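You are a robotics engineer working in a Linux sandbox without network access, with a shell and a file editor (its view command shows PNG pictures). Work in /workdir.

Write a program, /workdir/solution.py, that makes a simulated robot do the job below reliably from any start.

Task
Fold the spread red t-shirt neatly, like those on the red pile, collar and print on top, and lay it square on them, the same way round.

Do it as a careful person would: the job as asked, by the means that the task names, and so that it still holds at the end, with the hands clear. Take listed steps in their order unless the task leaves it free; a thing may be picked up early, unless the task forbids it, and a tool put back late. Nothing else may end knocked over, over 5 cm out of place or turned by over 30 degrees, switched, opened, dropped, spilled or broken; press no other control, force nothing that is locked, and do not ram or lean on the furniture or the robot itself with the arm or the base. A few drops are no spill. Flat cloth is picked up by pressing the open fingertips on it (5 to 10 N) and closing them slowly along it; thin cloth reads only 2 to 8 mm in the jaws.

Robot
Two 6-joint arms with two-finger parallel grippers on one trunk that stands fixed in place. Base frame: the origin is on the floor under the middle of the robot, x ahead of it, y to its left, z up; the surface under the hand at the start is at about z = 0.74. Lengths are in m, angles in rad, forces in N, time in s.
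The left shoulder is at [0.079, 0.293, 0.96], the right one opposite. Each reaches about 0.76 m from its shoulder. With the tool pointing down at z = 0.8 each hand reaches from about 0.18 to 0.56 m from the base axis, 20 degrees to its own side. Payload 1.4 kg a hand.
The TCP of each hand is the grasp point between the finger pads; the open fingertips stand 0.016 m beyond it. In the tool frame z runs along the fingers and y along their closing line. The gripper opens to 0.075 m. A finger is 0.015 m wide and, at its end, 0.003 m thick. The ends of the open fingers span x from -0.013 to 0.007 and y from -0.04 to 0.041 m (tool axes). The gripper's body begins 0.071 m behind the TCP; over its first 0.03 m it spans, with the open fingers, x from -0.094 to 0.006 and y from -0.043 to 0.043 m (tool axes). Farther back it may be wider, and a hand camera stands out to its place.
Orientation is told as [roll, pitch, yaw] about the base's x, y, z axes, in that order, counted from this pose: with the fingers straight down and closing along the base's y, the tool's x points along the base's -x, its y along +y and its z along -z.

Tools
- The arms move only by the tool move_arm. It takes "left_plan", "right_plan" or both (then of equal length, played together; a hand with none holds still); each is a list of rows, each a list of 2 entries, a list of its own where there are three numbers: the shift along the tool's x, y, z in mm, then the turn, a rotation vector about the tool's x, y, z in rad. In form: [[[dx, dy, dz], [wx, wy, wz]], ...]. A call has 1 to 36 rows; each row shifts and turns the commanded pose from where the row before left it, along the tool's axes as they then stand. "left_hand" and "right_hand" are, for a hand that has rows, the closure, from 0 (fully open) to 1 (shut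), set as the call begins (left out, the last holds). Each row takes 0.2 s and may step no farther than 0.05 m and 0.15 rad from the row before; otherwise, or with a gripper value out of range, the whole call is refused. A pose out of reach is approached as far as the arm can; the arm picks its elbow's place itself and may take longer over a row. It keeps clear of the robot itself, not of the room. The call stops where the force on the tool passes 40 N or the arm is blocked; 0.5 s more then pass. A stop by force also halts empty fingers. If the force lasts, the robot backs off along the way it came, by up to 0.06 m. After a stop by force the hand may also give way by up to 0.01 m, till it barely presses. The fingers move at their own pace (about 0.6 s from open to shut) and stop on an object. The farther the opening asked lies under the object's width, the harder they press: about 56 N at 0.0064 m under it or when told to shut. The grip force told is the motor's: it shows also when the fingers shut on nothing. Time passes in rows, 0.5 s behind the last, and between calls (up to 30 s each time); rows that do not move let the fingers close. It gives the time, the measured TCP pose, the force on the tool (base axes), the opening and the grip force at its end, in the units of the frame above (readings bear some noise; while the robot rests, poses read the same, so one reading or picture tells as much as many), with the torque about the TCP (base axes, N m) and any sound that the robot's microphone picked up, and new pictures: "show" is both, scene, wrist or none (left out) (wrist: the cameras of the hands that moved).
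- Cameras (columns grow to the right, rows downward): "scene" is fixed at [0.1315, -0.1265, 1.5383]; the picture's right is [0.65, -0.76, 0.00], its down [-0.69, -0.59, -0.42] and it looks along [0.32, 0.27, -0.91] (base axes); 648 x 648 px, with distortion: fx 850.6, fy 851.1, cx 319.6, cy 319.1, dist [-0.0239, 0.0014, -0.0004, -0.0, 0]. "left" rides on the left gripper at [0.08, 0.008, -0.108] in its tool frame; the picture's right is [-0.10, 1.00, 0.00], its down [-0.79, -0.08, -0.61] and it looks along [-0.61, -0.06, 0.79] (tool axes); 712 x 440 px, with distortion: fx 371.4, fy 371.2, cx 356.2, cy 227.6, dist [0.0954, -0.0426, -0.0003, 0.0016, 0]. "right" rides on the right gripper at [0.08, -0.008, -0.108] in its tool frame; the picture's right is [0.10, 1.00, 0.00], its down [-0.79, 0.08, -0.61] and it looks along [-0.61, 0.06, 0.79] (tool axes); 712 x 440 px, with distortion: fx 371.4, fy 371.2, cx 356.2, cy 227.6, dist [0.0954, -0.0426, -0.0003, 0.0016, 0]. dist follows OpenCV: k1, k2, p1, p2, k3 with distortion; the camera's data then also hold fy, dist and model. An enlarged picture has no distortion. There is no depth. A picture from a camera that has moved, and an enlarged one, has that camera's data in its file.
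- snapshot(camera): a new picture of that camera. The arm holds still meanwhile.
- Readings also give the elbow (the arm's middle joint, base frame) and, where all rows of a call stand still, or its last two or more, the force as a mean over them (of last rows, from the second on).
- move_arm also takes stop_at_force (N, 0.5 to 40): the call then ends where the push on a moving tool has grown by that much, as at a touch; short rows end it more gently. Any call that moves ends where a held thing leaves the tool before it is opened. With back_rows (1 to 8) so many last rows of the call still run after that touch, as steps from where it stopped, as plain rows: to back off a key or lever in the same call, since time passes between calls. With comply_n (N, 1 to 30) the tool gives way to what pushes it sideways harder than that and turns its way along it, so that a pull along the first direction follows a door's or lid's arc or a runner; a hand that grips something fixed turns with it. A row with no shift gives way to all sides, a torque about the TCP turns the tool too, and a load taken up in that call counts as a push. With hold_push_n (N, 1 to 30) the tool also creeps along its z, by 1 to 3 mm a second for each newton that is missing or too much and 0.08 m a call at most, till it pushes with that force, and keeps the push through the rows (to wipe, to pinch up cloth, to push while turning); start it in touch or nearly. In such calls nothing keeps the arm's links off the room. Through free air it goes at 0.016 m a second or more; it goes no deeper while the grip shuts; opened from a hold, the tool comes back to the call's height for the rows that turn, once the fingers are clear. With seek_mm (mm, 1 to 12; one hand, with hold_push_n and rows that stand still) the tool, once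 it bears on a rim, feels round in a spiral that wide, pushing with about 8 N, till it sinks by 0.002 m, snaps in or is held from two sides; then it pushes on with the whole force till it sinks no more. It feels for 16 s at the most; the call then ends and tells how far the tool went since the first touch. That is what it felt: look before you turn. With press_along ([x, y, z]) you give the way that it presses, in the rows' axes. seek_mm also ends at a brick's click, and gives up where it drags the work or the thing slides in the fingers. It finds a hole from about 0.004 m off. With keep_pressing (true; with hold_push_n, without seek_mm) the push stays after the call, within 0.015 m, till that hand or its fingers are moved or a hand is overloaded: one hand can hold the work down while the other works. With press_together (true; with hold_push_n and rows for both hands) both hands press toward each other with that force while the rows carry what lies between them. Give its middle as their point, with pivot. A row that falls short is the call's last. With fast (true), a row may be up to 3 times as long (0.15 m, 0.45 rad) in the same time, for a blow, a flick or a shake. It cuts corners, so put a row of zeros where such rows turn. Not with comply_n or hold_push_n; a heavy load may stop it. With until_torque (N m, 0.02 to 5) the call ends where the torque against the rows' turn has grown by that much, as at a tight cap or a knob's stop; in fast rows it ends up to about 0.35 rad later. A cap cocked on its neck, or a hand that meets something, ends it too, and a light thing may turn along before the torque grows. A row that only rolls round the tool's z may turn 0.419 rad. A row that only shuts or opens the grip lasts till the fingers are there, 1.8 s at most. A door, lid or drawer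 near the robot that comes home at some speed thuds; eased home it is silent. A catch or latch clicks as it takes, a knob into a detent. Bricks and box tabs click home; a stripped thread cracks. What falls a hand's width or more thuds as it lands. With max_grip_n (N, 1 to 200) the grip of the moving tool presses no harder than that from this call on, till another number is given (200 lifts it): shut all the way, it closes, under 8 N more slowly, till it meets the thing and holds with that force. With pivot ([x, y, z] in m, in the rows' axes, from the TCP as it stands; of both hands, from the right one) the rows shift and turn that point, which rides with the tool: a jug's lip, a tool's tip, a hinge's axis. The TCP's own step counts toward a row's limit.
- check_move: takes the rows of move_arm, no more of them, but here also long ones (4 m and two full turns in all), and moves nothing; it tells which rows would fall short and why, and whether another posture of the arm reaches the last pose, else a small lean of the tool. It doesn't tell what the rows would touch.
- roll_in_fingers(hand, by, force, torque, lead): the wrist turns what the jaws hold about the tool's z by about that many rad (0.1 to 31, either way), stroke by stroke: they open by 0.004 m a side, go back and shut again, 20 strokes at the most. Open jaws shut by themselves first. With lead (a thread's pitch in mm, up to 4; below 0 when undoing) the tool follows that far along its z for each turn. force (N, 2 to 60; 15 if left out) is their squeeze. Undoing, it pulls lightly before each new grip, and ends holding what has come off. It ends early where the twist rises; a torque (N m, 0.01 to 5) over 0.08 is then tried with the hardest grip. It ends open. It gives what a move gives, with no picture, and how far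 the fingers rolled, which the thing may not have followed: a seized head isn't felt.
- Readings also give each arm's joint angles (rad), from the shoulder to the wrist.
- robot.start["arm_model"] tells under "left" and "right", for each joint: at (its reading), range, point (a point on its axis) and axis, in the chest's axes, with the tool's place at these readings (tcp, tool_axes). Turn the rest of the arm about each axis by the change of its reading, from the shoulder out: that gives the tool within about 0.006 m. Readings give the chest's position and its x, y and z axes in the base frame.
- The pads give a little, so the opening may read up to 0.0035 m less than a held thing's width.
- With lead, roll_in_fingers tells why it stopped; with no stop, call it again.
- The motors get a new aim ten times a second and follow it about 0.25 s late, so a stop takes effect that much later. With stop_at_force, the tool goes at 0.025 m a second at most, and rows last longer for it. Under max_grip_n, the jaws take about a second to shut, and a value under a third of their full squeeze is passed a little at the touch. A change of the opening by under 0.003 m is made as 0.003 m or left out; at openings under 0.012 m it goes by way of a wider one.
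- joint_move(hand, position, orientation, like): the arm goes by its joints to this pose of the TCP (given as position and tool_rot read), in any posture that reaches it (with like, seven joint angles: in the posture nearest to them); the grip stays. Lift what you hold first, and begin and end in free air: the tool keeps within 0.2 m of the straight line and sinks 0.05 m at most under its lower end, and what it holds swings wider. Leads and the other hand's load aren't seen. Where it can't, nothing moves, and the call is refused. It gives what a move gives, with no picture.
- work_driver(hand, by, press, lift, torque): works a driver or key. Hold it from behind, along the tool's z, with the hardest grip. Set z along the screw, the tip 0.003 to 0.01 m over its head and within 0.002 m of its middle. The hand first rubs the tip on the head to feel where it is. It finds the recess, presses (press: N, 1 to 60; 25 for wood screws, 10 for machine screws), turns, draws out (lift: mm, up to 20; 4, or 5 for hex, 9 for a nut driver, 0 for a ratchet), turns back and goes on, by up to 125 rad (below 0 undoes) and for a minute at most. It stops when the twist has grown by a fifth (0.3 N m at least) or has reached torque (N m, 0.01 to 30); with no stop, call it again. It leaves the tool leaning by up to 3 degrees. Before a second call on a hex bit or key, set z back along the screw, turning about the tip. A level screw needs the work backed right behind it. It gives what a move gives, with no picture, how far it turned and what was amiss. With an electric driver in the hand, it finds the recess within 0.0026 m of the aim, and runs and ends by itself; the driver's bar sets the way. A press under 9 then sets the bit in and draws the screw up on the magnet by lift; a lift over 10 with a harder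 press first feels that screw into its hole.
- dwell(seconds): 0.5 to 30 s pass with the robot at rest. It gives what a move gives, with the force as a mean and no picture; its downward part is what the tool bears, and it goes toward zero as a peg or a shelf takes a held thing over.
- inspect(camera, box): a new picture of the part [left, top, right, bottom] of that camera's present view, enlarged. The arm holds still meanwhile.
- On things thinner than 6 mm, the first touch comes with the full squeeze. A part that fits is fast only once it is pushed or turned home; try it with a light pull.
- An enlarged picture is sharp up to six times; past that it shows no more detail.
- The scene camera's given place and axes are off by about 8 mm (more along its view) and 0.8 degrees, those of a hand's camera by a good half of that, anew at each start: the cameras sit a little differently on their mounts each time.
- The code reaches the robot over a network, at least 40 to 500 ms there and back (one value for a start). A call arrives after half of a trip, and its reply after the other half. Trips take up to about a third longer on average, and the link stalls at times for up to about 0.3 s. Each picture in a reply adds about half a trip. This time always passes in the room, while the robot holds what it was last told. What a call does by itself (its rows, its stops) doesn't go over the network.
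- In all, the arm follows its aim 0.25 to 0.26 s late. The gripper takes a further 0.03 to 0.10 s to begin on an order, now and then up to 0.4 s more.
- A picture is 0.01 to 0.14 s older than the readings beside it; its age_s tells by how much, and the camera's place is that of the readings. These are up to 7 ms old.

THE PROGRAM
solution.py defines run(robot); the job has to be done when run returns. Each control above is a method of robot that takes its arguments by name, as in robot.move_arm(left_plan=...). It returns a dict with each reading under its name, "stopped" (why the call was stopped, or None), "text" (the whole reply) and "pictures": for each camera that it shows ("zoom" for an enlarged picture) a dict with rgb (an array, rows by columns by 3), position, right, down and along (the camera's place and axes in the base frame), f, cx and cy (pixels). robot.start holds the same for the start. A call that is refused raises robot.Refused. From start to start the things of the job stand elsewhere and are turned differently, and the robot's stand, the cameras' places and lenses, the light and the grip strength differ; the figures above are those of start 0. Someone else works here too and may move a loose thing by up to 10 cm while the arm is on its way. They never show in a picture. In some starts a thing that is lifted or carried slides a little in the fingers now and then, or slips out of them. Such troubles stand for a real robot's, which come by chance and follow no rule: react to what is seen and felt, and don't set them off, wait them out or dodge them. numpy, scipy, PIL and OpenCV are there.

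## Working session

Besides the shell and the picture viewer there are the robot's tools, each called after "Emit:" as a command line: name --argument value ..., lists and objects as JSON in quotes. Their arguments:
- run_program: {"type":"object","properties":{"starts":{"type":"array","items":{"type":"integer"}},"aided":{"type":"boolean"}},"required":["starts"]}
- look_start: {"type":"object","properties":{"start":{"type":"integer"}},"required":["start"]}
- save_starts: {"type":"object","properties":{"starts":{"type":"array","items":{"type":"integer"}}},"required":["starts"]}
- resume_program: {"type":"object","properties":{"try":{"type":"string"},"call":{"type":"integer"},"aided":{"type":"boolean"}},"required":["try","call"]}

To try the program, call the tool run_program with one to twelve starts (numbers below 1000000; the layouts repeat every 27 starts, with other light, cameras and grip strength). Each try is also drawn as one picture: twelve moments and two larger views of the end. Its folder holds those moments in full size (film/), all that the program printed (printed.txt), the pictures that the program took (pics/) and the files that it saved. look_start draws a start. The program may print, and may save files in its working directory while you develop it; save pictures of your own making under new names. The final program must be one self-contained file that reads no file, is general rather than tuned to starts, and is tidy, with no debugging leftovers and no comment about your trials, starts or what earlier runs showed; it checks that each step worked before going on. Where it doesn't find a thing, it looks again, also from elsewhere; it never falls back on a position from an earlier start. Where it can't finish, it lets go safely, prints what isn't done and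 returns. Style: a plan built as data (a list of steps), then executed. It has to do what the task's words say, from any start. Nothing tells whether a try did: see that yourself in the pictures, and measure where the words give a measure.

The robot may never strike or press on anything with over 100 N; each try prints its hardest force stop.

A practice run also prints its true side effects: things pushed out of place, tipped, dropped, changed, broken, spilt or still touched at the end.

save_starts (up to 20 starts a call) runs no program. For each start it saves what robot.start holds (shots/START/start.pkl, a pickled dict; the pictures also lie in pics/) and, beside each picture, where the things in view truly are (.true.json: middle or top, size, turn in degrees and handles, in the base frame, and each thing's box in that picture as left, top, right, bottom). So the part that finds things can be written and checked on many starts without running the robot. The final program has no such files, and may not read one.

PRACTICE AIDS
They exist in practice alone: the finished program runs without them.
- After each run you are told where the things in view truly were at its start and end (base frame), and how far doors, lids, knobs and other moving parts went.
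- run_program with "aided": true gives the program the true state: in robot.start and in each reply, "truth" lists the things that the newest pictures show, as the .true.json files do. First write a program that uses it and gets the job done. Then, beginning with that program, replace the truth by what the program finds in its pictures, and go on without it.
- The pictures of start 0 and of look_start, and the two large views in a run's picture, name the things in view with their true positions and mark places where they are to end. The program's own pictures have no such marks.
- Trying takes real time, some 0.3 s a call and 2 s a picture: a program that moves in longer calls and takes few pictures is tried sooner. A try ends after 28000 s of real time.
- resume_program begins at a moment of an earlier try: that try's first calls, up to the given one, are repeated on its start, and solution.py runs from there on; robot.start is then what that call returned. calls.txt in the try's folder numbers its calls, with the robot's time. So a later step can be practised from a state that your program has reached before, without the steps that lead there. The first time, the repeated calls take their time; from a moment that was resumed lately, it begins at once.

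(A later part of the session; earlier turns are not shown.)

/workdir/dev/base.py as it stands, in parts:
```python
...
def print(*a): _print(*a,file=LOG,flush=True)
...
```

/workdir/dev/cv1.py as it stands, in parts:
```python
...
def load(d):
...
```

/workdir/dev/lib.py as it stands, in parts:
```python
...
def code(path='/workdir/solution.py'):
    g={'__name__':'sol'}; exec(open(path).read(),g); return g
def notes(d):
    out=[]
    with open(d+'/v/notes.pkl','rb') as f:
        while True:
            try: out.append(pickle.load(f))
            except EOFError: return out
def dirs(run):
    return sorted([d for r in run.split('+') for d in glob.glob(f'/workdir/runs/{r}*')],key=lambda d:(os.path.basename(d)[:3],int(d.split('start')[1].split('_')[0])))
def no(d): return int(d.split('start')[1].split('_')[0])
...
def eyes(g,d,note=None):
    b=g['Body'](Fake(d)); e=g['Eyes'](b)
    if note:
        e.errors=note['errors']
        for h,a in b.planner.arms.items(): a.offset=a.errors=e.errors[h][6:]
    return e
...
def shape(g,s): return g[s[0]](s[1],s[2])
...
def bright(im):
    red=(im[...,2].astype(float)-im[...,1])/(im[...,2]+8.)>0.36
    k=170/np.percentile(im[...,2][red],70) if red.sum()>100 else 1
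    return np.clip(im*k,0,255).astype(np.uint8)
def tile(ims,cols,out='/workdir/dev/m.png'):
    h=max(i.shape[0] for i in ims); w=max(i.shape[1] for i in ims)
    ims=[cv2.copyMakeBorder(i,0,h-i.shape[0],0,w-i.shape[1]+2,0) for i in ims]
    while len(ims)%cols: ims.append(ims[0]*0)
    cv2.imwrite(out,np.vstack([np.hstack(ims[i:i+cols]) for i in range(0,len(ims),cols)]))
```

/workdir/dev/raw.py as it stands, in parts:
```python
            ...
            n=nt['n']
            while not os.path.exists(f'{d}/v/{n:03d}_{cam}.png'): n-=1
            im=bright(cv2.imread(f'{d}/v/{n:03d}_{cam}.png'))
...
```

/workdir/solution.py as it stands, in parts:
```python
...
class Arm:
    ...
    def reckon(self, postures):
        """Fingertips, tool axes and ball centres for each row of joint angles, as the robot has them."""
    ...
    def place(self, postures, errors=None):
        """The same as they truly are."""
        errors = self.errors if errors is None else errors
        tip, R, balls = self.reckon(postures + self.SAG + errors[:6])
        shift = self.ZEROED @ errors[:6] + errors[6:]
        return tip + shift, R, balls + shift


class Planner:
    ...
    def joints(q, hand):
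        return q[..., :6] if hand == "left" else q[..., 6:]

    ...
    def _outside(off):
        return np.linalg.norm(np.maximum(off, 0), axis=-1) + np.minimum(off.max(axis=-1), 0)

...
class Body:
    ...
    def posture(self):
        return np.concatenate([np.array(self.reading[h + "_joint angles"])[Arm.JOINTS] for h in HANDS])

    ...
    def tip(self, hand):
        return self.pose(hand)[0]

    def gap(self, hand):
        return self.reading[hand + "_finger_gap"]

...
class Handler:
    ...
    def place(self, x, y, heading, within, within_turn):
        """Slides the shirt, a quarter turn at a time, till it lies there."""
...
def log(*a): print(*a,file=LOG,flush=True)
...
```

View /workdir/dev/m.png

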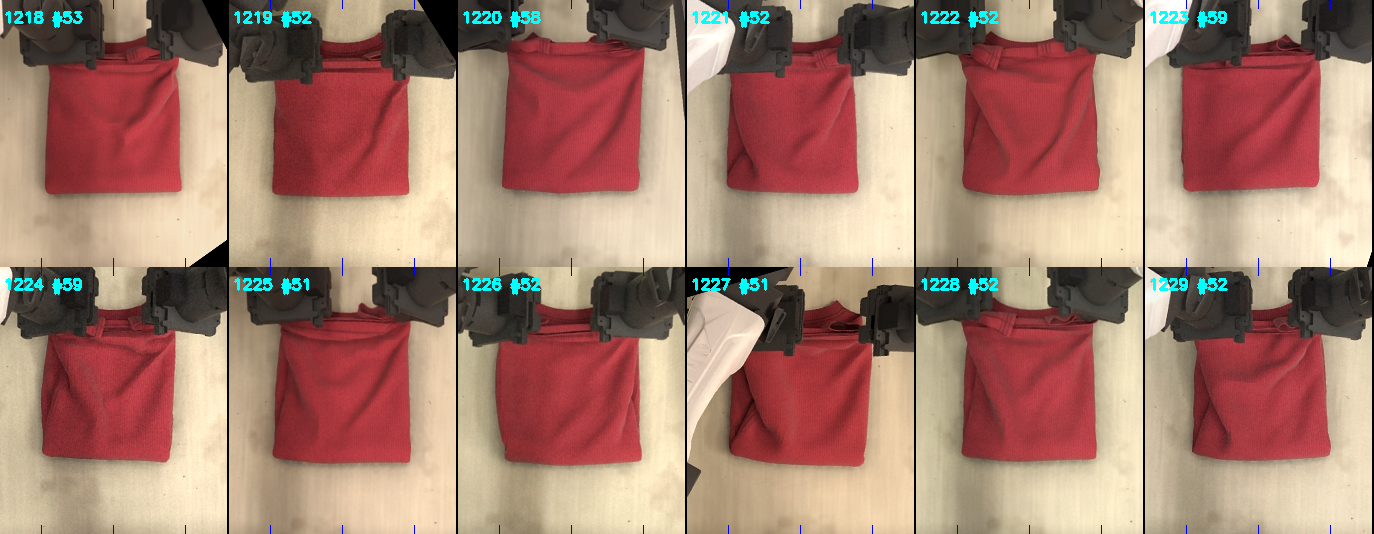

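```bash
cd /workdir/dev; cat > att.py <<'EOF'
import re,sys,numpy as np
from lib import dirs,no
step=sys.argv[2]
for d in dirs(sys.argv[1]):
    on=False; last=None
    for l in open(d+'/log.txt'):
        if l.startswith('==='): on=step in l; continue
        if not on: continue
        m=re.findall(r'([lr]) \[([^\]]*)\] a\[([^\]]*)\]',l)
        if l.startswith('#') and len(m)==2 and 'hold_push' in l and last is None: last=m
    if last: print(no(d),*[f"{h} [{p}] a[{a}]" for h,p,a in last])
EOF
python3 att.py 037+038+039+040 'fold the hem'
cat > t_lim.py <<'EOF'
from lib import *
np.set_printoptions(precision=3,suppress=True,linewidth=220)
d=[d for d in dirs('040') if no(d)==int(sys.argv[1])][0]
g=code(d+'/solution.py'); cur=''; got={}
for nt in notes(d):
    if nt['what'].startswith('==='): cur=nt['what']
    elif 'fold the hem' in cur: got.setdefault(nt['what'],nt)
calls=[]
with open(d+'/v/calls.pkl','rb') as f:
    while True:
        try: calls.append(pickle.load(f))
        except EOFError: break
e=eyes(g,d,got['hover']); b=e.body; b.reading=calls[got['hover']['n']][1]; q=b.posture(); P=b.planner
R=g['RADII']
for h,arm in P.arms.items():
    j=P.joints(q,h); tip,Rm,c=arm.place(j[None]); print(h,j,'range',arm.range.T,'err',arm.errors)
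    x,z=np.minimum(c,arm.reckon(j[None])[2])[:,2:,0],c[:,2:,2]
    off=np.stack([x-0.165,np.maximum(z-0.868,0.80-z)],-1); print(' plate',(P._outside(off)-R[2:]-0.015)[0]); print(' table',c[0,:17,2]-R[:17]-0.76)
bl=[P.arms[h].place(P.joints(q,h)[None])[2][0] for h in P.arms]
print('apart',(np.linalg.norm(bl[0][:,None]-bl[1][None],axis=-1)-R[:,None]-R[None]).min(1)-0.035)
EOF
python3 t_lim.py 1226; python3 t_lim.py 1218
```

```text
1182 l [0.246 0.048 0.745] a[-1.5   0.11  0.42] r [ 0.251 -0.13   0.744] a[ 1.59 -0.11  0.45]
1183 l [0.247 0.038 0.746] a[-1.51  0.11  0.44] r [ 0.252 -0.133  0.747] a[ 1.62 -0.11  0.45]
1184 l [0.237 0.035 0.749] a[-2.09  0.08  0.8 ] r [ 0.248 -0.142  0.744] a[ 1.62 -0.11  0.46]
1185 l [0.254 0.05  0.743] a[-1.54  0.11  0.45] r [ 0.251 -0.121  0.745] a[ 1.59 -0.11  0.45]
1186 l [0.254 0.017 0.745] a[-1.54  0.11  0.46] r [ 0.254 -0.134  0.743] a[ 1.59 -0.11  0.45]
1187 l [0.247 0.054 0.749] a[-1.54  0.11  0.44] r [ 0.253 -0.131  0.746] a[ 1.59 -0.11  0.45]
1188 l [0.249 0.072 0.744] a[-1.63  0.11  0.53] r [ 0.24  -0.1    0.743] a[ 1.46 -0.12  0.12]
1189 l [0.244 0.04  0.745] a[-1.43  0.11  0.3 ] r [ 0.253 -0.132  0.746] a[ 1.62 -0.11  0.45]
1190 l [0.244 0.028 0.743] a[-1.52  0.11  0.24] r [ 0.253 -0.137  0.743] a[ 1.63 -0.11  0.45]
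1191 l [0.246 0.04  0.744] a[-1.46  0.11  0.16] r [ 0.249 -0.13   0.748] a[ 1.59 -0.11  0.49]
1192 l [0.247 0.036 0.745] a[-1.51  0.11  0.43] r [ 0.247 -0.142  0.746] a[ 1.58 -0.11  0.45]
1193 l [0.248 0.036 0.742] a[-1.54  0.11  0.46] r [ 0.245 -0.128  0.746] a[ 1.55 -0.11  0.45]
1194 l [0.251 0.039 0.746] a[-1.46  0.11  0.34] r [ 0.261 -0.113  0.744] a[ 1.58 -0.13  0.45]
1195 l [0.242 0.034 0.741] a[-1.45  0.11  0.25] r [ 0.246 -0.132  0.743] a[ 1.63 -0.11  0.45]
1196 l [0.24  0.013 0.744] a[-1.44  0.11  0.27] r [ 0.254 -0.138  0.744] a[ 1.62 -0.11  0.45]
1197 l [0.247 0.043 0.743] a[-1.53  0.11  0.44] r [ 0.26  -0.129  0.744] a[ 1.6  -0.12  0.45]
1198 l [0.245 0.036 0.745] a[-1.53  0.12  0.44] r [ 0.246 -0.135  0.747] a[ 1.59 -0.11  0.45]
1199 l [0.245 0.032 0.75 ] a[-1.96  0.11  0.8 ] r [ 0.25  -0.134  0.749] a[ 1.52 -0.11  0.43]
1200 l [0.249 0.041 0.742] a[-1.5   0.11  0.45] r [ 0.257 -0.124  0.745] a[ 1.64 -0.11  0.45]
1201 l [0.242 0.039 0.743] a[-1.44  0.12  0.29] r [ 0.242 -0.109  0.749] a[ 1.54 -0.11  0.49]
1202 l [0.247 0.035 0.742] a[-1.4   0.11  0.09] r [ 0.248 -0.137  0.743] a[ 1.6  -0.11  0.52]
1203 l [0.245 0.034 0.742] a[-1.47  0.11  0.4 ] r [ 0.25  -0.125  0.748] a[ 1.62 -0.11  0.45]
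1204 l [0.246 0.024 0.746] a[-1.51  0.12  0.46] r [ 0.258 -0.132  0.746] a[ 1.62 -0.12  0.45]
1205 l [0.245 0.04  0.745] a[-1.48  0.11  0.36] r [ 0.251 -0.14   0.742] a[ 1.59 -0.11  0.45]
1206 l [0.24  0.037 0.741] a[-1.44  0.11  0.29] r [ 0.248 -0.121  0.746] a[ 1.6  -0.11  0.45]
1207 l [0.244 0.044 0.743] a[-1.53  0.11  0.44] r [ 0.249 -0.123  0.745] a[ 1.62 -0.11  0.45]
1208 l [0.248 0.032 0.745] a[-1.55  0.12  0.45] r [ 0.256 -0.134  0.745] a[ 1.57 -0.11  0.46]
1209 l [0.245 0.033 0.745] a[-1.44  0.11  0.37] r [ 0.253 -0.143  0.746] a[ 1.64 -0.11  0.45]
1210 l [0.257 0.015 0.745] a[-1.49  0.11  0.46] r [ 0.264 -0.137  0.746] a[ 1.65 -0.11  0.45]
1211 l [0.224 0.031 0.749] a[-2.37  0.09  0.81] r [ 0.246 -0.133  0.743] a[ 1.62 -0.11  0.48]
1212 l [0.25  0.052 0.742] a[-1.54  0.11  0.45] r [ 0.249 -0.122  0.745] a[ 1.59 -0.11  0.45]
1213 l [0.248 0.02  0.745] a[-1.5   0.12  0.46] r [ 0.252 -0.127  0.744] a[ 1.63 -0.11  0.45]
1214 l [0.244 0.039 0.748] a[-1.48  0.11  0.38] r [ 0.25  -0.122  0.745] a[ 1.6  -0.12  0.45]
1215 l [0.247 0.019 0.745] a[-1.51  0.12  0.45] r [ 0.258 -0.133  0.745] a[ 1.63 -0.12  0.45]
1216 l [0.249 0.023 0.746] a[-1.49  0.11  0.42] r [ 0.25  -0.125  0.748] a[ 1.6  -0.11  0.46]
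1217 l [0.238 0.032 0.747] a[-1.58  0.08  0.64] r [ 0.249 -0.146  0.743] a[ 1.61 -0.1   0.45]
1218 l [0.244 0.025 0.744] a[-1.46  0.11  0.14] r [ 0.247 -0.126  0.747] a[ 1.62 -0.1   0.6 ]
1219 l [0.245 0.024 0.744] a[-1.44  0.12  0.36] r [ 0.251 -0.146  0.744] a[ 1.64 -0.11  0.45]
1220 l [0.265 0.054 0.743] a[-1.52  0.11  0.45] r [ 0.265 -0.116  0.746] a[ 1.62 -0.11  0.45]
1221 l [0.251 0.035 0.744] a[-1.46  0.11  0.21] r [ 0.257 -0.121  0.743] a[ 1.59 -0.12  0.49]
1222 l [0.245 0.034 0.744] a[-1.5   0.12  0.44] r [ 0.251 -0.137  0.743] a[ 1.6  -0.1   0.44]
1223 l [0.241 0.027 0.746] a[-1.44  0.12  0.35] r [ 0.246 -0.122  0.745] a[ 1.49 -0.12  0.41]
1224 l [0.253 0.046 0.744] a[-1.61  0.12  0.46] r [ 0.244 -0.097  0.744] a[ 1.46 -0.11  0.37]
1225 l [0.238 0.03  0.742] a[-1.45  0.11  0.15] r [ 0.246 -0.122  0.748] a[ 1.6  -0.11  0.59]
1226 l [0.227 0.026 0.75 ] a[-2.3   0.1   0.81] r [ 0.242 -0.122  0.747] a[ 1.45 -0.11  0.21]
1227 l [0.242 0.035 0.743] a[-1.47  0.11  0.36] r [ 0.247 -0.124  0.744] a[ 1.59 -0.11  0.45]
1228 l [0.245 0.043 0.745] a[-1.48  0.11  0.4 ] r [ 0.245 -0.114  0.749] a[ 1.56 -0.11  0.46]
1229 l [0.251 0.035 0.743] a[-1.4   0.12  0.21] r [ 0.254 -0.124  0.743] a[ 1.6  -0.12  0.47]
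left [ 0.73   0.447  2.353  0.168  0.74  -1.559] range [[-2.583 -1.536  0.035 -1.536  0.035 -2.059]
 [ 3.019  2.059  3.054  1.536  3.107  2.059]] err [-0.002  0.002  0.003  0.062  0.024 -0.02   0.001  0.002 -0.   ]
 plate [ 0.226  0.187  0.128  0.092  0.099  0.115  0.13   0.056  0.039  0.045 -0.003  0.08   0.038  0.12   0.106  0.07   0.033  0.043]
 table [ 0.277  0.379  0.346  0.298  0.234  0.177  0.119  0.12   0.193  0.107  0.085  0.103  0.097  0.05   0.045 -0.002  0.052]
right [ 0.883  0.19   2.559  0.099  1.55  -0.572] range [[-2.583 -1.536  0.035 -1.536  0.035 -2.059]
 [ 3.019  2.059  3.054  1.536  3.107  2.059]] err [ 0.001  0.001  0.001  0.045 -0.    -0.01  -0.     0.     0.   ]
 plate [ 0.248  0.203  0.139  0.088  0.061  0.075  0.118  0.028  0.014 -0.002  0.061 -0.002  0.053  0.01   0.025  0.011  0.06   0.047]
 table [0.288 0.4   0.371 0.325 0.261 0.207 0.155 0.16  0.228 0.133 0.1   0.086 0.093 0.069 0.075 0.079 0.11 ]
apart [0.249 0.239 0.194 0.137 0.109 0.065 0.067 0.049 0.062 0.074 0.066 0.027 0.062 0.071 0.103 0.166 0.142 0.072 0.096 0.078]
left [ 1.091  0.469  2.117  0.328  1.602 -0.363] range [[-2.583 -1.536  0.035 -1.536  0.035 -2.059]
 [ 3.019  2.059  3.054  1.536  3.107  2.059]] err [-0.001  0.     0.002  0.043  0.02  -0.019 -0.     0.002  0.   ]
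 plate [ 0.234  0.198  0.137  0.092  0.057  0.067  0.118  0.03   0.015  0.061 -0.002  0.052 -0.003  0.009  0.026  0.058  0.008  0.042]
 table [0.276 0.377 0.357 0.32  0.258 0.209 0.154 0.157 0.228 0.134 0.101 0.09  0.083 0.078 0.072 0.088 0.117]
right [ 0.571  0.106  2.798 -0.234  1.138 -0.995] range [[-2.583 -1.536  0.035 -1.536  0.035 -2.059]
 [ 3.019  2.059  3.054  1.536  3.107  2.059]] err [ 0.     0.001  0.002  0.044 -0.026  0.011  0.     0.    -0.   ]
 plate [0.243 0.19  0.126 0.073 0.073 0.093 0.113 0.03  0.023 0.001 0.064 0.016 0.071 0.049 0.053 0.026 0.076 0.059]
 table [0.289 0.404 0.366 0.313 0.249 0.191 0.149 0.159 0.22  0.123 0.096 0.098 0.105 0.057 0.063 0.029 0.077]
apart [0.32  0.282 0.229 0.174 0.142 0.077 0.025 0.002 0.057 0.046 0.036 0.01  0.007 0.084 0.081 0.175 0.138 0.103 0.1   0.104]
```

```bash
cd /workdir/dev; cat raw.py | head -20; cat > raw2.py <<'EOF'
from lib import *
run,step,what,starts,cams=sys.argv[1:6]; ims=[]
for s in map(int,starts.split(',')):
    d=[d for d in dirs(run) if no(d)==s][0]; cur=''
    for nt in notes(d):
        if nt['what'].startswith('==='): cur=nt['what']
        elif step in cur and nt['what']==what: n=nt['n']
    for cam in cams.split(','):
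        im=cv2.imread(f'{d}/v/{n:03d}_{cam}.png'); im=bright(im); k=300/im.shape[0]
        im=cv2.resize(im,None,fx=k,fy=k,interpolation=cv2.INTER_AREA); cv2.putText(im,f'{s} {cam}',(3,22),0,.6,(255,255,0),2); ims.append(im)
tile(ims,int(sys.argv[6]))
EOF
python3 raw2.py 040 'fold the hem' lifted 1222,1227,1229,1218,1219,1223 left,scene,right 3
```

```text
# raw.py RUN 'step' NOTE first|last cams starts scale
from lib import *
run,step,what,which,cams,starts,scale,cols=sys.argv[1:9]; ims=[]
for d in dirs(run):
    if starts!='all' and str(no(d)) not in starts: continue
    cur=None; sel=[]
    for nt in notes(d):
        if nt['what'].startswith('==='): cur=nt['what']
        elif step in cur and nt['what'] in what.split(','): sel.append(nt)
    for w in what.split(','):
      ss=[s for s in sel if s['what']==w]
      for nt in (ss if which=='all' else [ss[0 if which=='first' else -1]]):
        for cam in cams.split(','):
            n=nt['n']
            while not os.path.exists(f'{d}/v/{n:03d}_{cam}.png'): n-=1
            im=bright(cv2.imread(f'{d}/v/{n:03d}_{cam}.png'))
            if len(sys.argv)>9:
                a=[int(x) for x in sys.argv[9].split(',')]; im=im[a[1]:a[3],a[0]:a[2]]
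            im=cv2.resize(im,None,fx=float(scale),fy=float(scale),interpolation=cv2.INTER_AREA)
            cv2.putText(im,f'{no(d)} #{n} {w} {cam}',(3,14),0,.45,(255,255,0),1); ims.append(im)
```

View /workdir/dev/m.png

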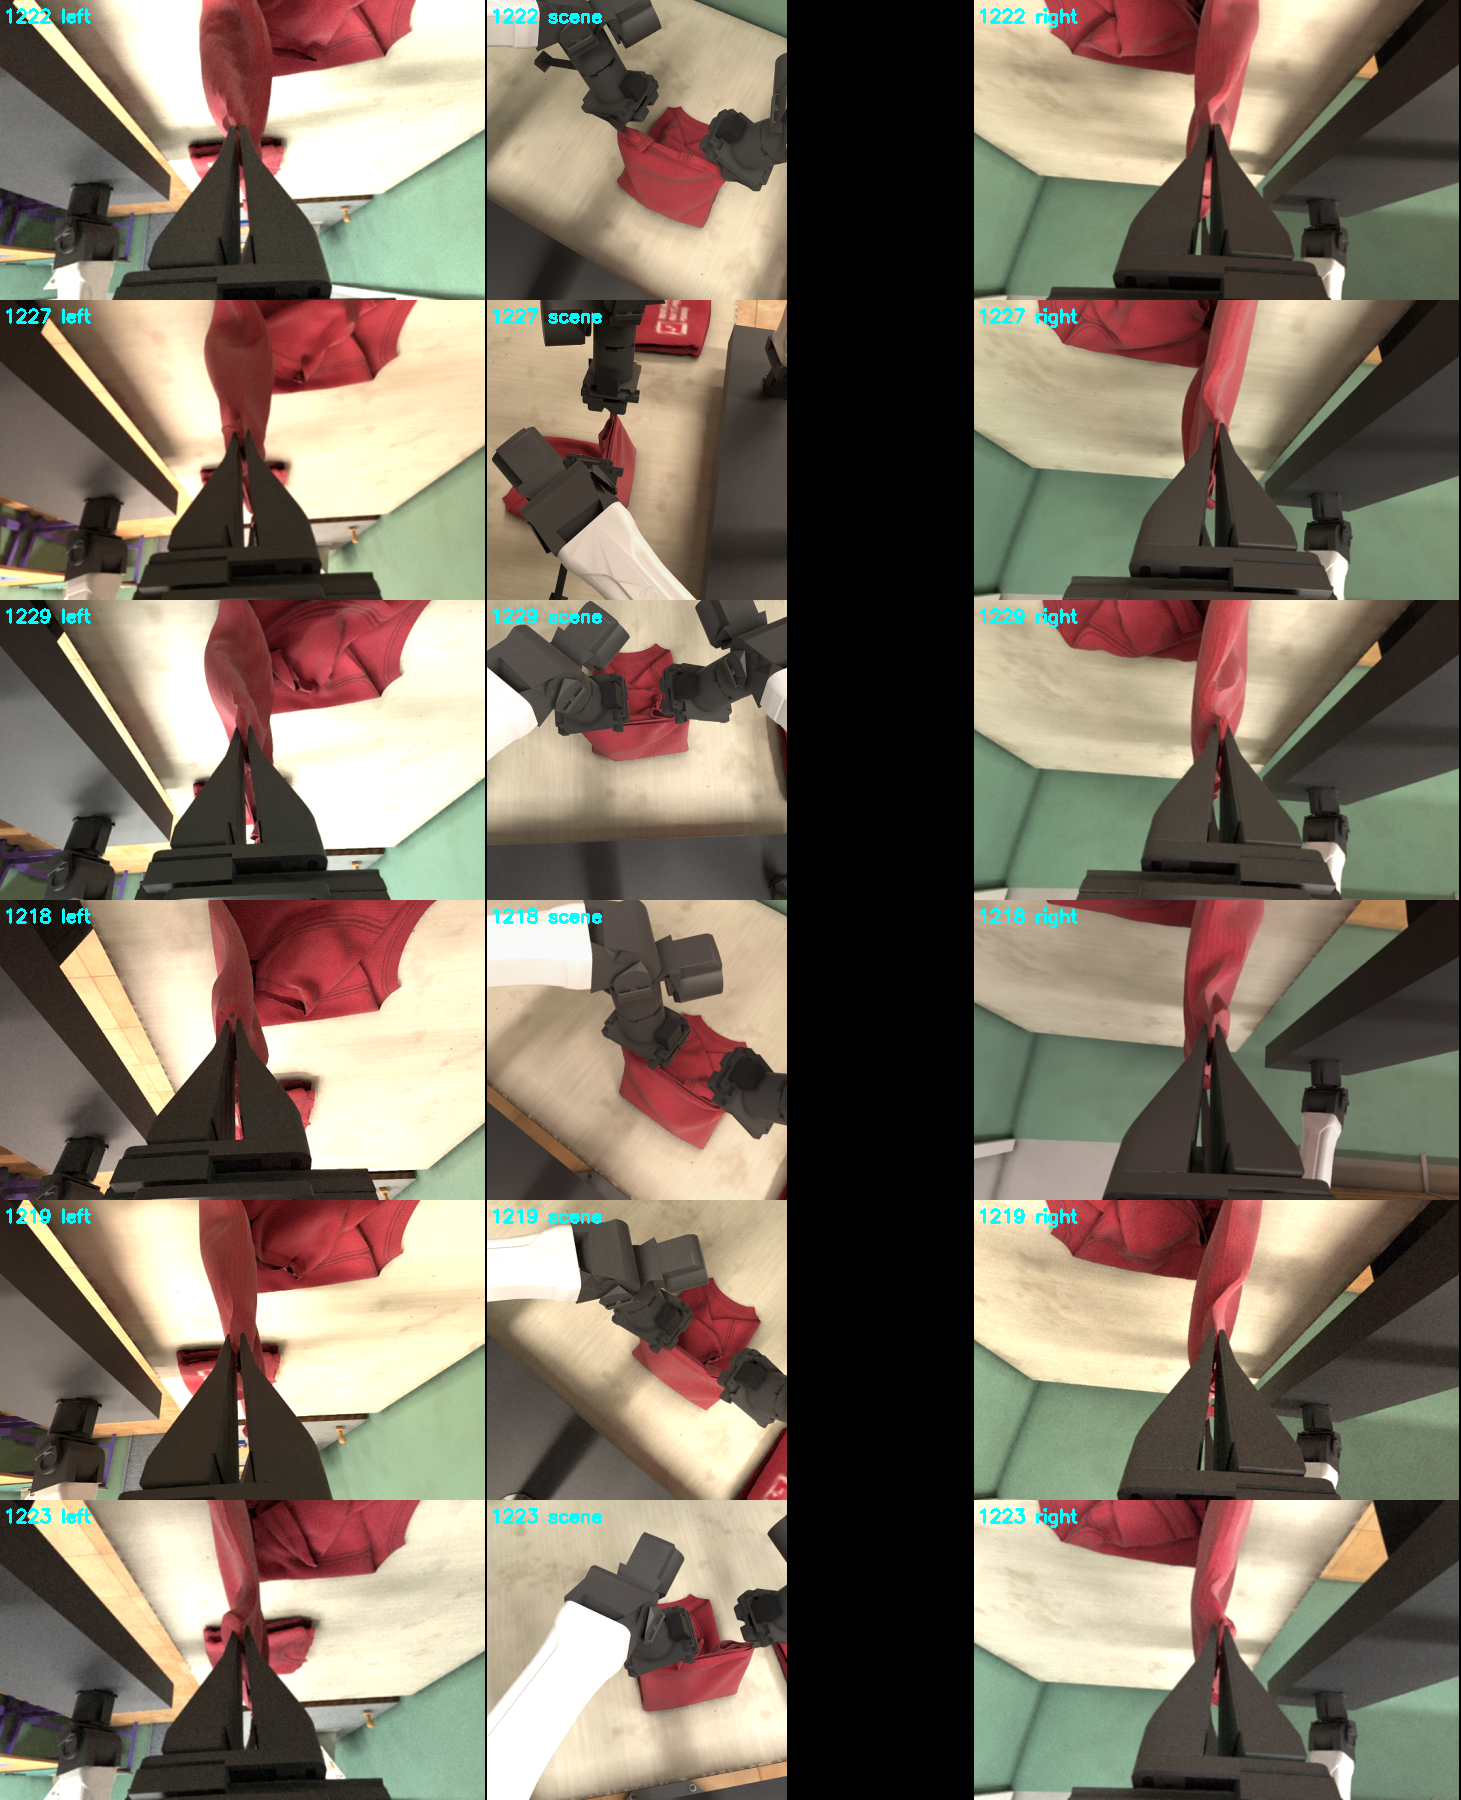

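```bash
cd /workdir/dev; cat > sp3.py <<'EOF'
import sys,re
from lib import *
np.set_printoptions(precision=2,suppress=True,linewidth=220)
rows=[]; names='dispL dispR latL latR depL depR gapL gapR levL levR insL insR dzL dzR raiseL raiseR'.split()
for run in sys.argv[1:]:
  R=[]
  for d in dirs(run):
    g=code(d+'/solution.py'); cur=''; got={}
    for nt in notes(d):
        if nt['what'].startswith('==='): cur=nt['what']
        elif 'lay the' in cur: got[nt['what']]=nt
    if 'draped' not in got: continue
    calls=[]
    with open(d+'/v/calls.pkl','rb') as f:
        while True:
            try: calls.append(pickle.load(f))
            except EOFError: break
    e=eyes(g,d,got['draped']); b=e.body
    def tips(n): b.reading=calls[n-1][1]; return np.array([b.tip(h) for h in ('left','right')])*1000
    n=got['pinched']['n']; t0=tips(n-1); t2=tips(n+1); t1=tips(n); gap=[b.gap(h)*1000 for h in ('left','right')]
    def sp(w):
        t=got[w]['truth']['small red t-shirt']; c=np.array(t['own_corners']); return (t['neck'][1]-(c[0][1]+c[1][1])/2)*1000,t['neck'][1]*1000,(c[0][1]+c[1][1])/2*1000
    th=got['hover']['truth']['small red t-shirt']; c=np.array(th['corners'])[:,:2]*1000; c=c[np.argsort(-c[:,0])[:2]]; c=c[np.argsort(-c[:,1])]
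    u=(c[0]-c[1])/np.linalg.norm(c[0]-c[1]); w=np.array([u[1],-u[0]])
    dep=[(c[i]-t0[i,:2])@w for i in (0,1)]; ins=[(c[0]-t0[0,:2])@u,-(c[1]-t0[1,:2])@u]
    txt=open(d+'/log.txt').read(); lv=re.findall(r"\* level \{'left': array\(\[\s*([-\d.]+).*?'right': array\(\[\s*([-\d.]+)",txt)[-1]
    f=[*((t1-t0)[:,:2]@w),*((t1-t0)[:,:2]@u),*dep,*gap,*map(float,lv),*ins,*(t1-t0)[:,2],*(t2-t1)[:,2]]
    R.append([no(d),sp('laid')[0]-sp('pinched')[0],sp('pinched')[0]-sp('hover')[0]]+f)
  R=np.array(R); R[:,1]-=np.median(R[:,1]); rows.append(R)
  print(run); print('start chg pin',*names); print(np.round(R).astype(int))
R=np.vstack(rows); y=np.clip(R[:,1],-25,25); F=R[:,3:]
for i in range(0,len(names),2):
    print(names[i][:-1],'diff %.2f sum %.2f L %.2f R %.2f | abs: sum %.2f'%tuple([np.corrcoef(x,y)[0,1] for x in (F[:,i]-F[:,i+1],F[:,i]+F[:,i+1],F[:,i],F[:,i+1])]+[np.corrcoef(F[:,i]+F[:,i+1],abs(y))[0,1]]))
EOF
python3 sp3.py 038 039 040
```

```text
038
start chg pin dispL dispR latL latR depL depR gapL gapR levL levR insL insR dzL dzR raiseL raiseR
[[1194   -8   -2  -12  -15   -3    7   11    7    8    6    6    5   20   37    0    1   31   14]
 [1195    7    1  -11  -10   -3    5   17    7    5    6    5    5   12   38    1    0   30   13]
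 [1196   -9    1  -12  -10   -3    5    5    5    6    5    4    5   12   33    1    2   28   13]
 [1197    1    1  -15  -12   -3    4   20    2    7    5    7    4   21   29    1    1   31   15]
 [1198  -34    1  -11   -9   -1    4   12    3    4    6    5    5   14   37    0    1   30   13]
 [1199    6    1  -13  -14   -3    5   17   10    6    6    7    6   14   39    2    1   32   14]
 [1200  -24   -2   -6  -13   -1    5   22   14    5    6    3    4   11   34   -1    0   30   17]
 [1201    0    0  -13  -17   -2    3   22   14    7    5    6    6   16   37    1    2   31   13]
 [1202    0    2  -11  -13   -3    3   15   12    6    7    5    5   13   32    1    1   33   16]
 [1203   -9   -1  -13  -14   -1    7    9    4    5    8    6    5   22   29    2    1   26   13]
 [1204    2    0  -14  -12   -4    5   22   17    7    5    6    5   17   28    1    1   30   15]
 [1205    8    1  -18  -12   -2    4   13   12    5    5    5    5   14   28    0    0   33   20]]
039
start chg pin dispL dispR latL latR depL depR gapL gapR levL levR insL insR dzL dzR raiseL raiseR
[[1206    4   -1  -17  -15   -2    5   12   14    5    9    5    6   14   32    0    2   30   16]
 [1207   -6    0  -16  -17   -2    6   14   16    6    8    5    4   13   28    1    2   30   14]
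 [1208   -1    3  -17   -8   -1    6   17    9    6    5    6    5   13   30    2    1   31   13]
 [1209   -5    1  -16  -11   -2    5   13   18    6    9    6    6   18   29    1    1   30   15]
 [1210    2    4  -18  -11   -3    9   13    9    6    6    5    5   20   23    0    1   33   16]
 [1211   -7    2  -18  -18   -4    7   18   11    8    6    6    5   18   36    1    1   31   15]
 [1212    7    0  -21  -16   -2    5   19   13    6    7    4    6   11   29    0    2   32   14]
 [1213   -3    0  -15  -14   -2    7   10   16    7    7    5    4   18   35    2    1   29   15]
 [1214  -28   -1  -17  -16   -2    7   11    9    6    5    7    4   28   23    2    2   32   15]
 [1215   15    1  -17  -14   -2    7   15   15    8    6    5    6   14   34    1    2   30   12]
 [1216    1   -3  -15  -16   -2    3    6   10    5    6    6    5   19   34    0    1   30   14]
 [1217    1    0  -17  -14   -2    7   19   16    7    7    6    4    9   24    1    2   30   16]]
040
start chg pin dispL dispR latL latR depL depR gapL gapR levL levR insL insR dzL dzR raiseL raiseR
[[1218    6   -2  -19  -19   -3    6   17    6    7    8    7    7   16   36    2    1   29   15]
 [1219    7    0  -20  -15   -3    6   10   15    7    8    6    6   22   25    1    2   31   15]
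 [1220  -21   -3  -18  -18   -4    9    4   21    8    6    6    7   16   33    2    2   32   14]
 [1221   -4   -1  -14  -16   -2    7   14    9    8    7    6    5   17   33    0    1   30   13]
 [1222   -7    1  -17  -12   -2    6   12    7    6    6    6    5   17   34    1    1   30   13]
 [1223    8    1  -21  -18   -2    8   17   13    9    7    6    6   10   38    1    2   28   15]
 [1224    4    0  -19  -18   -1    4   10   15    7    7    6    4   10   25    1    2   30   14]
 [1225   -4    1  -21  -14   -1    6   19    8    7    7    5    5   12   39    0    2   32   15]
 [1226   53    1  -20  -13   -2    9   11   10    8    7    6    6    7   35    1    3   32   15]
 [1227    5   -2  -18  -18   -5    5   17   10    8    7    5    6   20   32    1    2   28   13]
 [1228  -12    0  -18  -21   -4    5   11   13    8    8    6    6   19   40    1    2   31   18]
 [1229  -32   -3  -15  -21   -5    7   10   13    7    6    6    1   20   21    2    0   32   22]]
disp diff -0.48 sum -0.21 L -0.44 R 0.10 | abs: sum 0.01
lat diff 0.06 sum 0.02 L 0.07 R -0.03 | abs: sum 0.32
dep diff 0.13 sum 0.22 L 0.24 R 0.07 | abs: sum -0.23
gap diff 0.13 sum 0.28 L 0.28 R 0.13 | abs: sum -0.15
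lev diff -0.27 sum 0.39 L 0.12 R 0.42 | abs: sum -0.22
ins diff -0.29 sum -0.18 L -0.37 R 0.12 | abs: sum -0.01
dz diff -0.14 sum 0.21 L 0.06 R 0.27 | abs: sum 0.07
raise diff 0.27 sum -0.13 L 0.05 R -0.23 | abs: sum 0.22
```

```bash
cd /workdir/dev; for d in ../runs/03[0-9]_* ../runs/040_*; do awk -v d=$(basename $d) '/^===/{on=($0 ~ /slide  collar/); if(on) p=last} /\* look/{last=$0; if(on) print d, "FROM", p, "TO", $0} /\* spots/{if(on) print d, $0}' $d/log.txt; done | sed 's/array//g; s/\* look [0-9.]* shirt//g' | cut -c1-230 | tail -40; python3 stage.py 033+034+035+036+037+038+039+040 'slide  collar' look last 12 0.002 -0.03,0.53,-0.13,0.13
```

```text
030_start1104   * spots {'left': ([0.315, 0.075]), 'right': ([ 0.03 , -0.075])} {'left': ([0.314, 0.075]), 'right': ([ 0.029, -0.077])} shirt [ 0.233 -0.049  0.03   0.1    0.103  0.096  0.1  ]
030_start1104 FROM    [ 0.233 -0.049  0.03   0.1    0.103  0.096  0.1  ] TO    [ 0.277 -0.    -0.03   0.1    0.103  0.097  0.101]
030_start1105   * spots {'left': ([0.315, 0.075]), 'right': ([ 0.03, -0.06])} {'left': ([0.316, 0.071]), 'right': ([ 0.027, -0.063])} shirt [ 0.235 -0.044  0.033  0.101  0.102  0.081  0.104]
030_start1105 FROM    [ 0.235 -0.044  0.033  0.101  0.102  0.081  0.104] TO    [ 0.277  0.    -0.035  0.098  0.102  0.086  0.099]
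030_start1106   * spots {'left': ([0.315, 0.075]), 'right': ([ 0.03, -0.06])} {'left': ([0.317, 0.073]), 'right': ([ 0.027, -0.061])} shirt [ 0.233 -0.045  0.037  0.1    0.107  0.092  0.105]
030_start1106 FROM    [ 0.233 -0.045  0.037  0.1    0.107  0.092  0.105] TO    [ 0.277  0.001 -0.039  0.096  0.11   0.097  0.099]
030_start1107   * spots {'left': ([0.315, 0.075]), 'right': ([ 0.03 , -0.075])} {'left': ([0.317, 0.07 ]), 'right': ([ 0.026, -0.077])} shirt [ 0.239 -0.05   0.032  0.101  0.101  0.097  0.097]
030_start1107 FROM    [ 0.239 -0.05   0.032  0.101  0.101  0.097  0.097] TO    [ 0.28  -0.001 -0.044  0.098  0.103  0.101  0.092]
030_start1108   * spots {'left': ([0.315, 0.075]), 'right': ([ 0.03 , -0.075])} {'left': ([0.317, 0.072]), 'right': ([ 0.029, -0.073])} shirt [ 0.235 -0.054  0.044  0.1    0.1    0.098  0.111]
030_start1108 FROM    [ 0.235 -0.054  0.044  0.1    0.1    0.098  0.111] TO    [ 0.281  0.004 -0.059  0.096  0.103  0.104  0.105]
030_start1109   * spots {'left': ([0.315, 0.075]), 'right': ([ 0.03, -0.06])} {'left': ([0.321, 0.07 ]), 'right': ([ 0.027, -0.064])} shirt [ 0.236 -0.053  0.023  0.098  0.103  0.084  0.105]
030_start1109 FROM    [ 0.236 -0.053  0.023  0.098  0.103  0.084  0.105] TO    [ 0.278 -0.001 -0.048  0.091  0.109  0.086  0.104]
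032_start1122   * spots {'left': ([0.315, 0.075]), 'right': ([ 0.03 , -0.075])} {'left': ([0.322, 0.07 ]), 'right': ([ 0.027, -0.076])} shirt [ 0.235 -0.049  0.039  0.105  0.098  0.096  0.095]
032_start1122 FROM    [ 0.235 -0.049  0.039  0.105  0.098  0.096  0.095] TO    [ 0.279  0.001 -0.052  0.099  0.103  0.093  0.097]
032_start1123   * spots {'left': ([0.135, 0.075]), 'right': ([ 0.315, -0.075])} {'left': ([0.132, 0.074]), 'right': ([ 0.318, -0.073])} shirt [ 0.233 -0.051  0.012  0.1    0.092  0.096  0.102]
032_start1123 FROM    [ 0.233 -0.051  0.012  0.1    0.092  0.096  0.102] TO    [ 0.274 -0.018  0.03   0.106  0.085  0.093  0.105]
032_start1124   * spots {'left': ([0.315, 0.075]), 'right': ([ 0.03, -0.06])} {'left': ([0.317, 0.069]), 'right': ([ 0.027, -0.065])} shirt [ 0.234 -0.045  0.012  0.102  0.098  0.094  0.102]
032_start1124 FROM    [ 0.234 -0.045  0.012  0.102  0.098  0.094  0.102] TO    [ 0.277 -0.002 -0.048  0.099  0.101  0.094  0.105]
032_start1125   * spots {'left': ([0.315, 0.075]), 'right': ([ 0.03, -0.06])} {'left': ([0.316, 0.068]), 'right': ([ 0.025, -0.063])} shirt [ 0.232 -0.048  0.023  0.102  0.099  0.093  0.106]
032_start1125 FROM    [ 0.232 -0.048  0.023  0.102  0.099  0.093  0.106] TO    [ 0.278  0.001 -0.053  0.098  0.102  0.092  0.107]
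032_start1126   * spots {'left': ([0.315, 0.075]), 'right': ([ 0.03 , -0.075])} {'left': ([0.318, 0.07 ]), 'right': ([ 0.028, -0.079])} shirt [ 0.235 -0.042 -0.004  0.1    0.1    0.097  0.1  ]
032_start1126 FROM    [ 0.235 -0.042 -0.004  0.1    0.1    0.097  0.1  ] TO    [ 0.279  0.001 -0.048  0.097  0.101  0.101  0.097]
032_start1127   * spots {'left': ([0.315, 0.075]), 'right': ([ 0.03, -0.06])} {'left': ([0.319, 0.07 ]), 'right': ([ 0.026, -0.063])} shirt [ 0.235 -0.045  0.013  0.101  0.099  0.089  0.096]
032_start1127 FROM    [ 0.235 -0.045  0.013  0.101  0.099  0.089  0.096] TO    [ 0.278  0.    -0.047  0.097  0.101  0.092  0.091]
032_start1128   * spots {'left': ([0.315, 0.075]), 'right': ([ 0.03, -0.06])} {'left': ([0.317, 0.07 ]), 'right': ([ 0.024, -0.063])} shirt [ 0.232 -0.054  0.058  0.104  0.1    0.093  0.106]
032_start1128 FROM    [ 0.232 -0.054  0.058  0.104  0.1    0.093  0.106] TO    [ 0.279 -0.002 -0.039  0.099  0.104  0.092  0.106]
032_start1129   * spots {'left': ([0.315, 0.075]), 'right': ([ 0.03 , -0.075])} {'left': ([0.32 , 0.071]), 'right': ([ 0.026, -0.077])} shirt [ 0.239 -0.042 -0.001  0.104  0.096  0.095  0.102]
032_start1129 FROM    [ 0.239 -0.042 -0.001  0.104  0.096  0.095  0.102] TO    [ 0.277  0.001 -0.051  0.1    0.101  0.098  0.103]
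032_start1130   * spots {'left': ([0.315, 0.075]), 'right': ([ 0.03, -0.06])} {'left': ([0.32, 0.07]), 'right': ([ 0.025, -0.063])} shirt [ 0.235 -0.052  0.042  0.102  0.1    0.084  0.101]
032_start1130 FROM    [ 0.235 -0.052  0.042  0.102  0.1    0.084  0.101] TO    [ 0.279 -0.004 -0.035  0.1    0.103  0.082  0.102]
032_start1131   * spots {'left': ([0.315, 0.075]), 'right': ([ 0.03 , -0.075])} {'left': ([0.316, 0.071]), 'right': ([ 0.027, -0.078])} shirt [ 0.235 -0.047  0.025  0.1    0.101  0.096  0.103]
032_start1131 FROM    [ 0.235 -0.047  0.025  0.1    0.101  0.096  0.103] TO    [ 0.276 -0.004 -0.034  0.098  0.102  0.092  0.108]
032_start1132   * spots {'left': ([0.315, 0.075]), 'right': ([ 0.03, -0.06])} {'left': ([0.321, 0.071]), 'right': ([ 0.027, -0.064])} shirt [ 0.235 -0.055  0.015  0.103  0.099  0.089  0.094]
032_start1132 FROM    [ 0.235 -0.055  0.015  0.103  0.099  0.089  0.094] TO    [ 0.279  0.    -0.045  0.099  0.101  0.092  0.089]
032_start1133   * spots {'left': ([0.315, 0.075]), 'right': ([ 0.03, -0.06])} {'left': ([0.317, 0.073]), 'right': ([ 0.025, -0.062])} shirt [ 0.233 -0.042  0.002  0.103  0.094  0.089  0.102]
032_start1133 FROM    [ 0.233 -0.042  0.002  0.103  0.094  0.089  0.102] TO    [ 0.276  0.    -0.046  0.099  0.098  0.092  0.098]
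036_start1181   * spots {'left': ([0.03 , 0.075]), 'right': ([ 0.345, -0.075])} {'left': ([0.027, 0.073]), 'right': ([ 0.349, -0.074])} shirt [ 0.227 -0.047  0.031  0.103  0.097  0.101  0.1  ]
036_start1181 FROM    [ 0.227 -0.047  0.031  0.103  0.097  0.101  0.1  ] TO    [ 0.266 -0.044  0.059  0.107  0.094  0.097  0.104]
040_start1220   * spots {'left': ([0.03 , 0.075]), 'right': ([ 0.33, -0.03])} {'left': ([0.026, 0.077]), 'right': ([ 0.332, -0.028])} shirt [ 0.229 -0.047  0.025  0.106  0.098  0.096  0.089]
040_start1220 FROM    [ 0.229 -0.047  0.025  0.106  0.098  0.096  0.089] TO    [ 0.258 -0.043  0.046  0.109  0.093  0.093  0.09 ]
```

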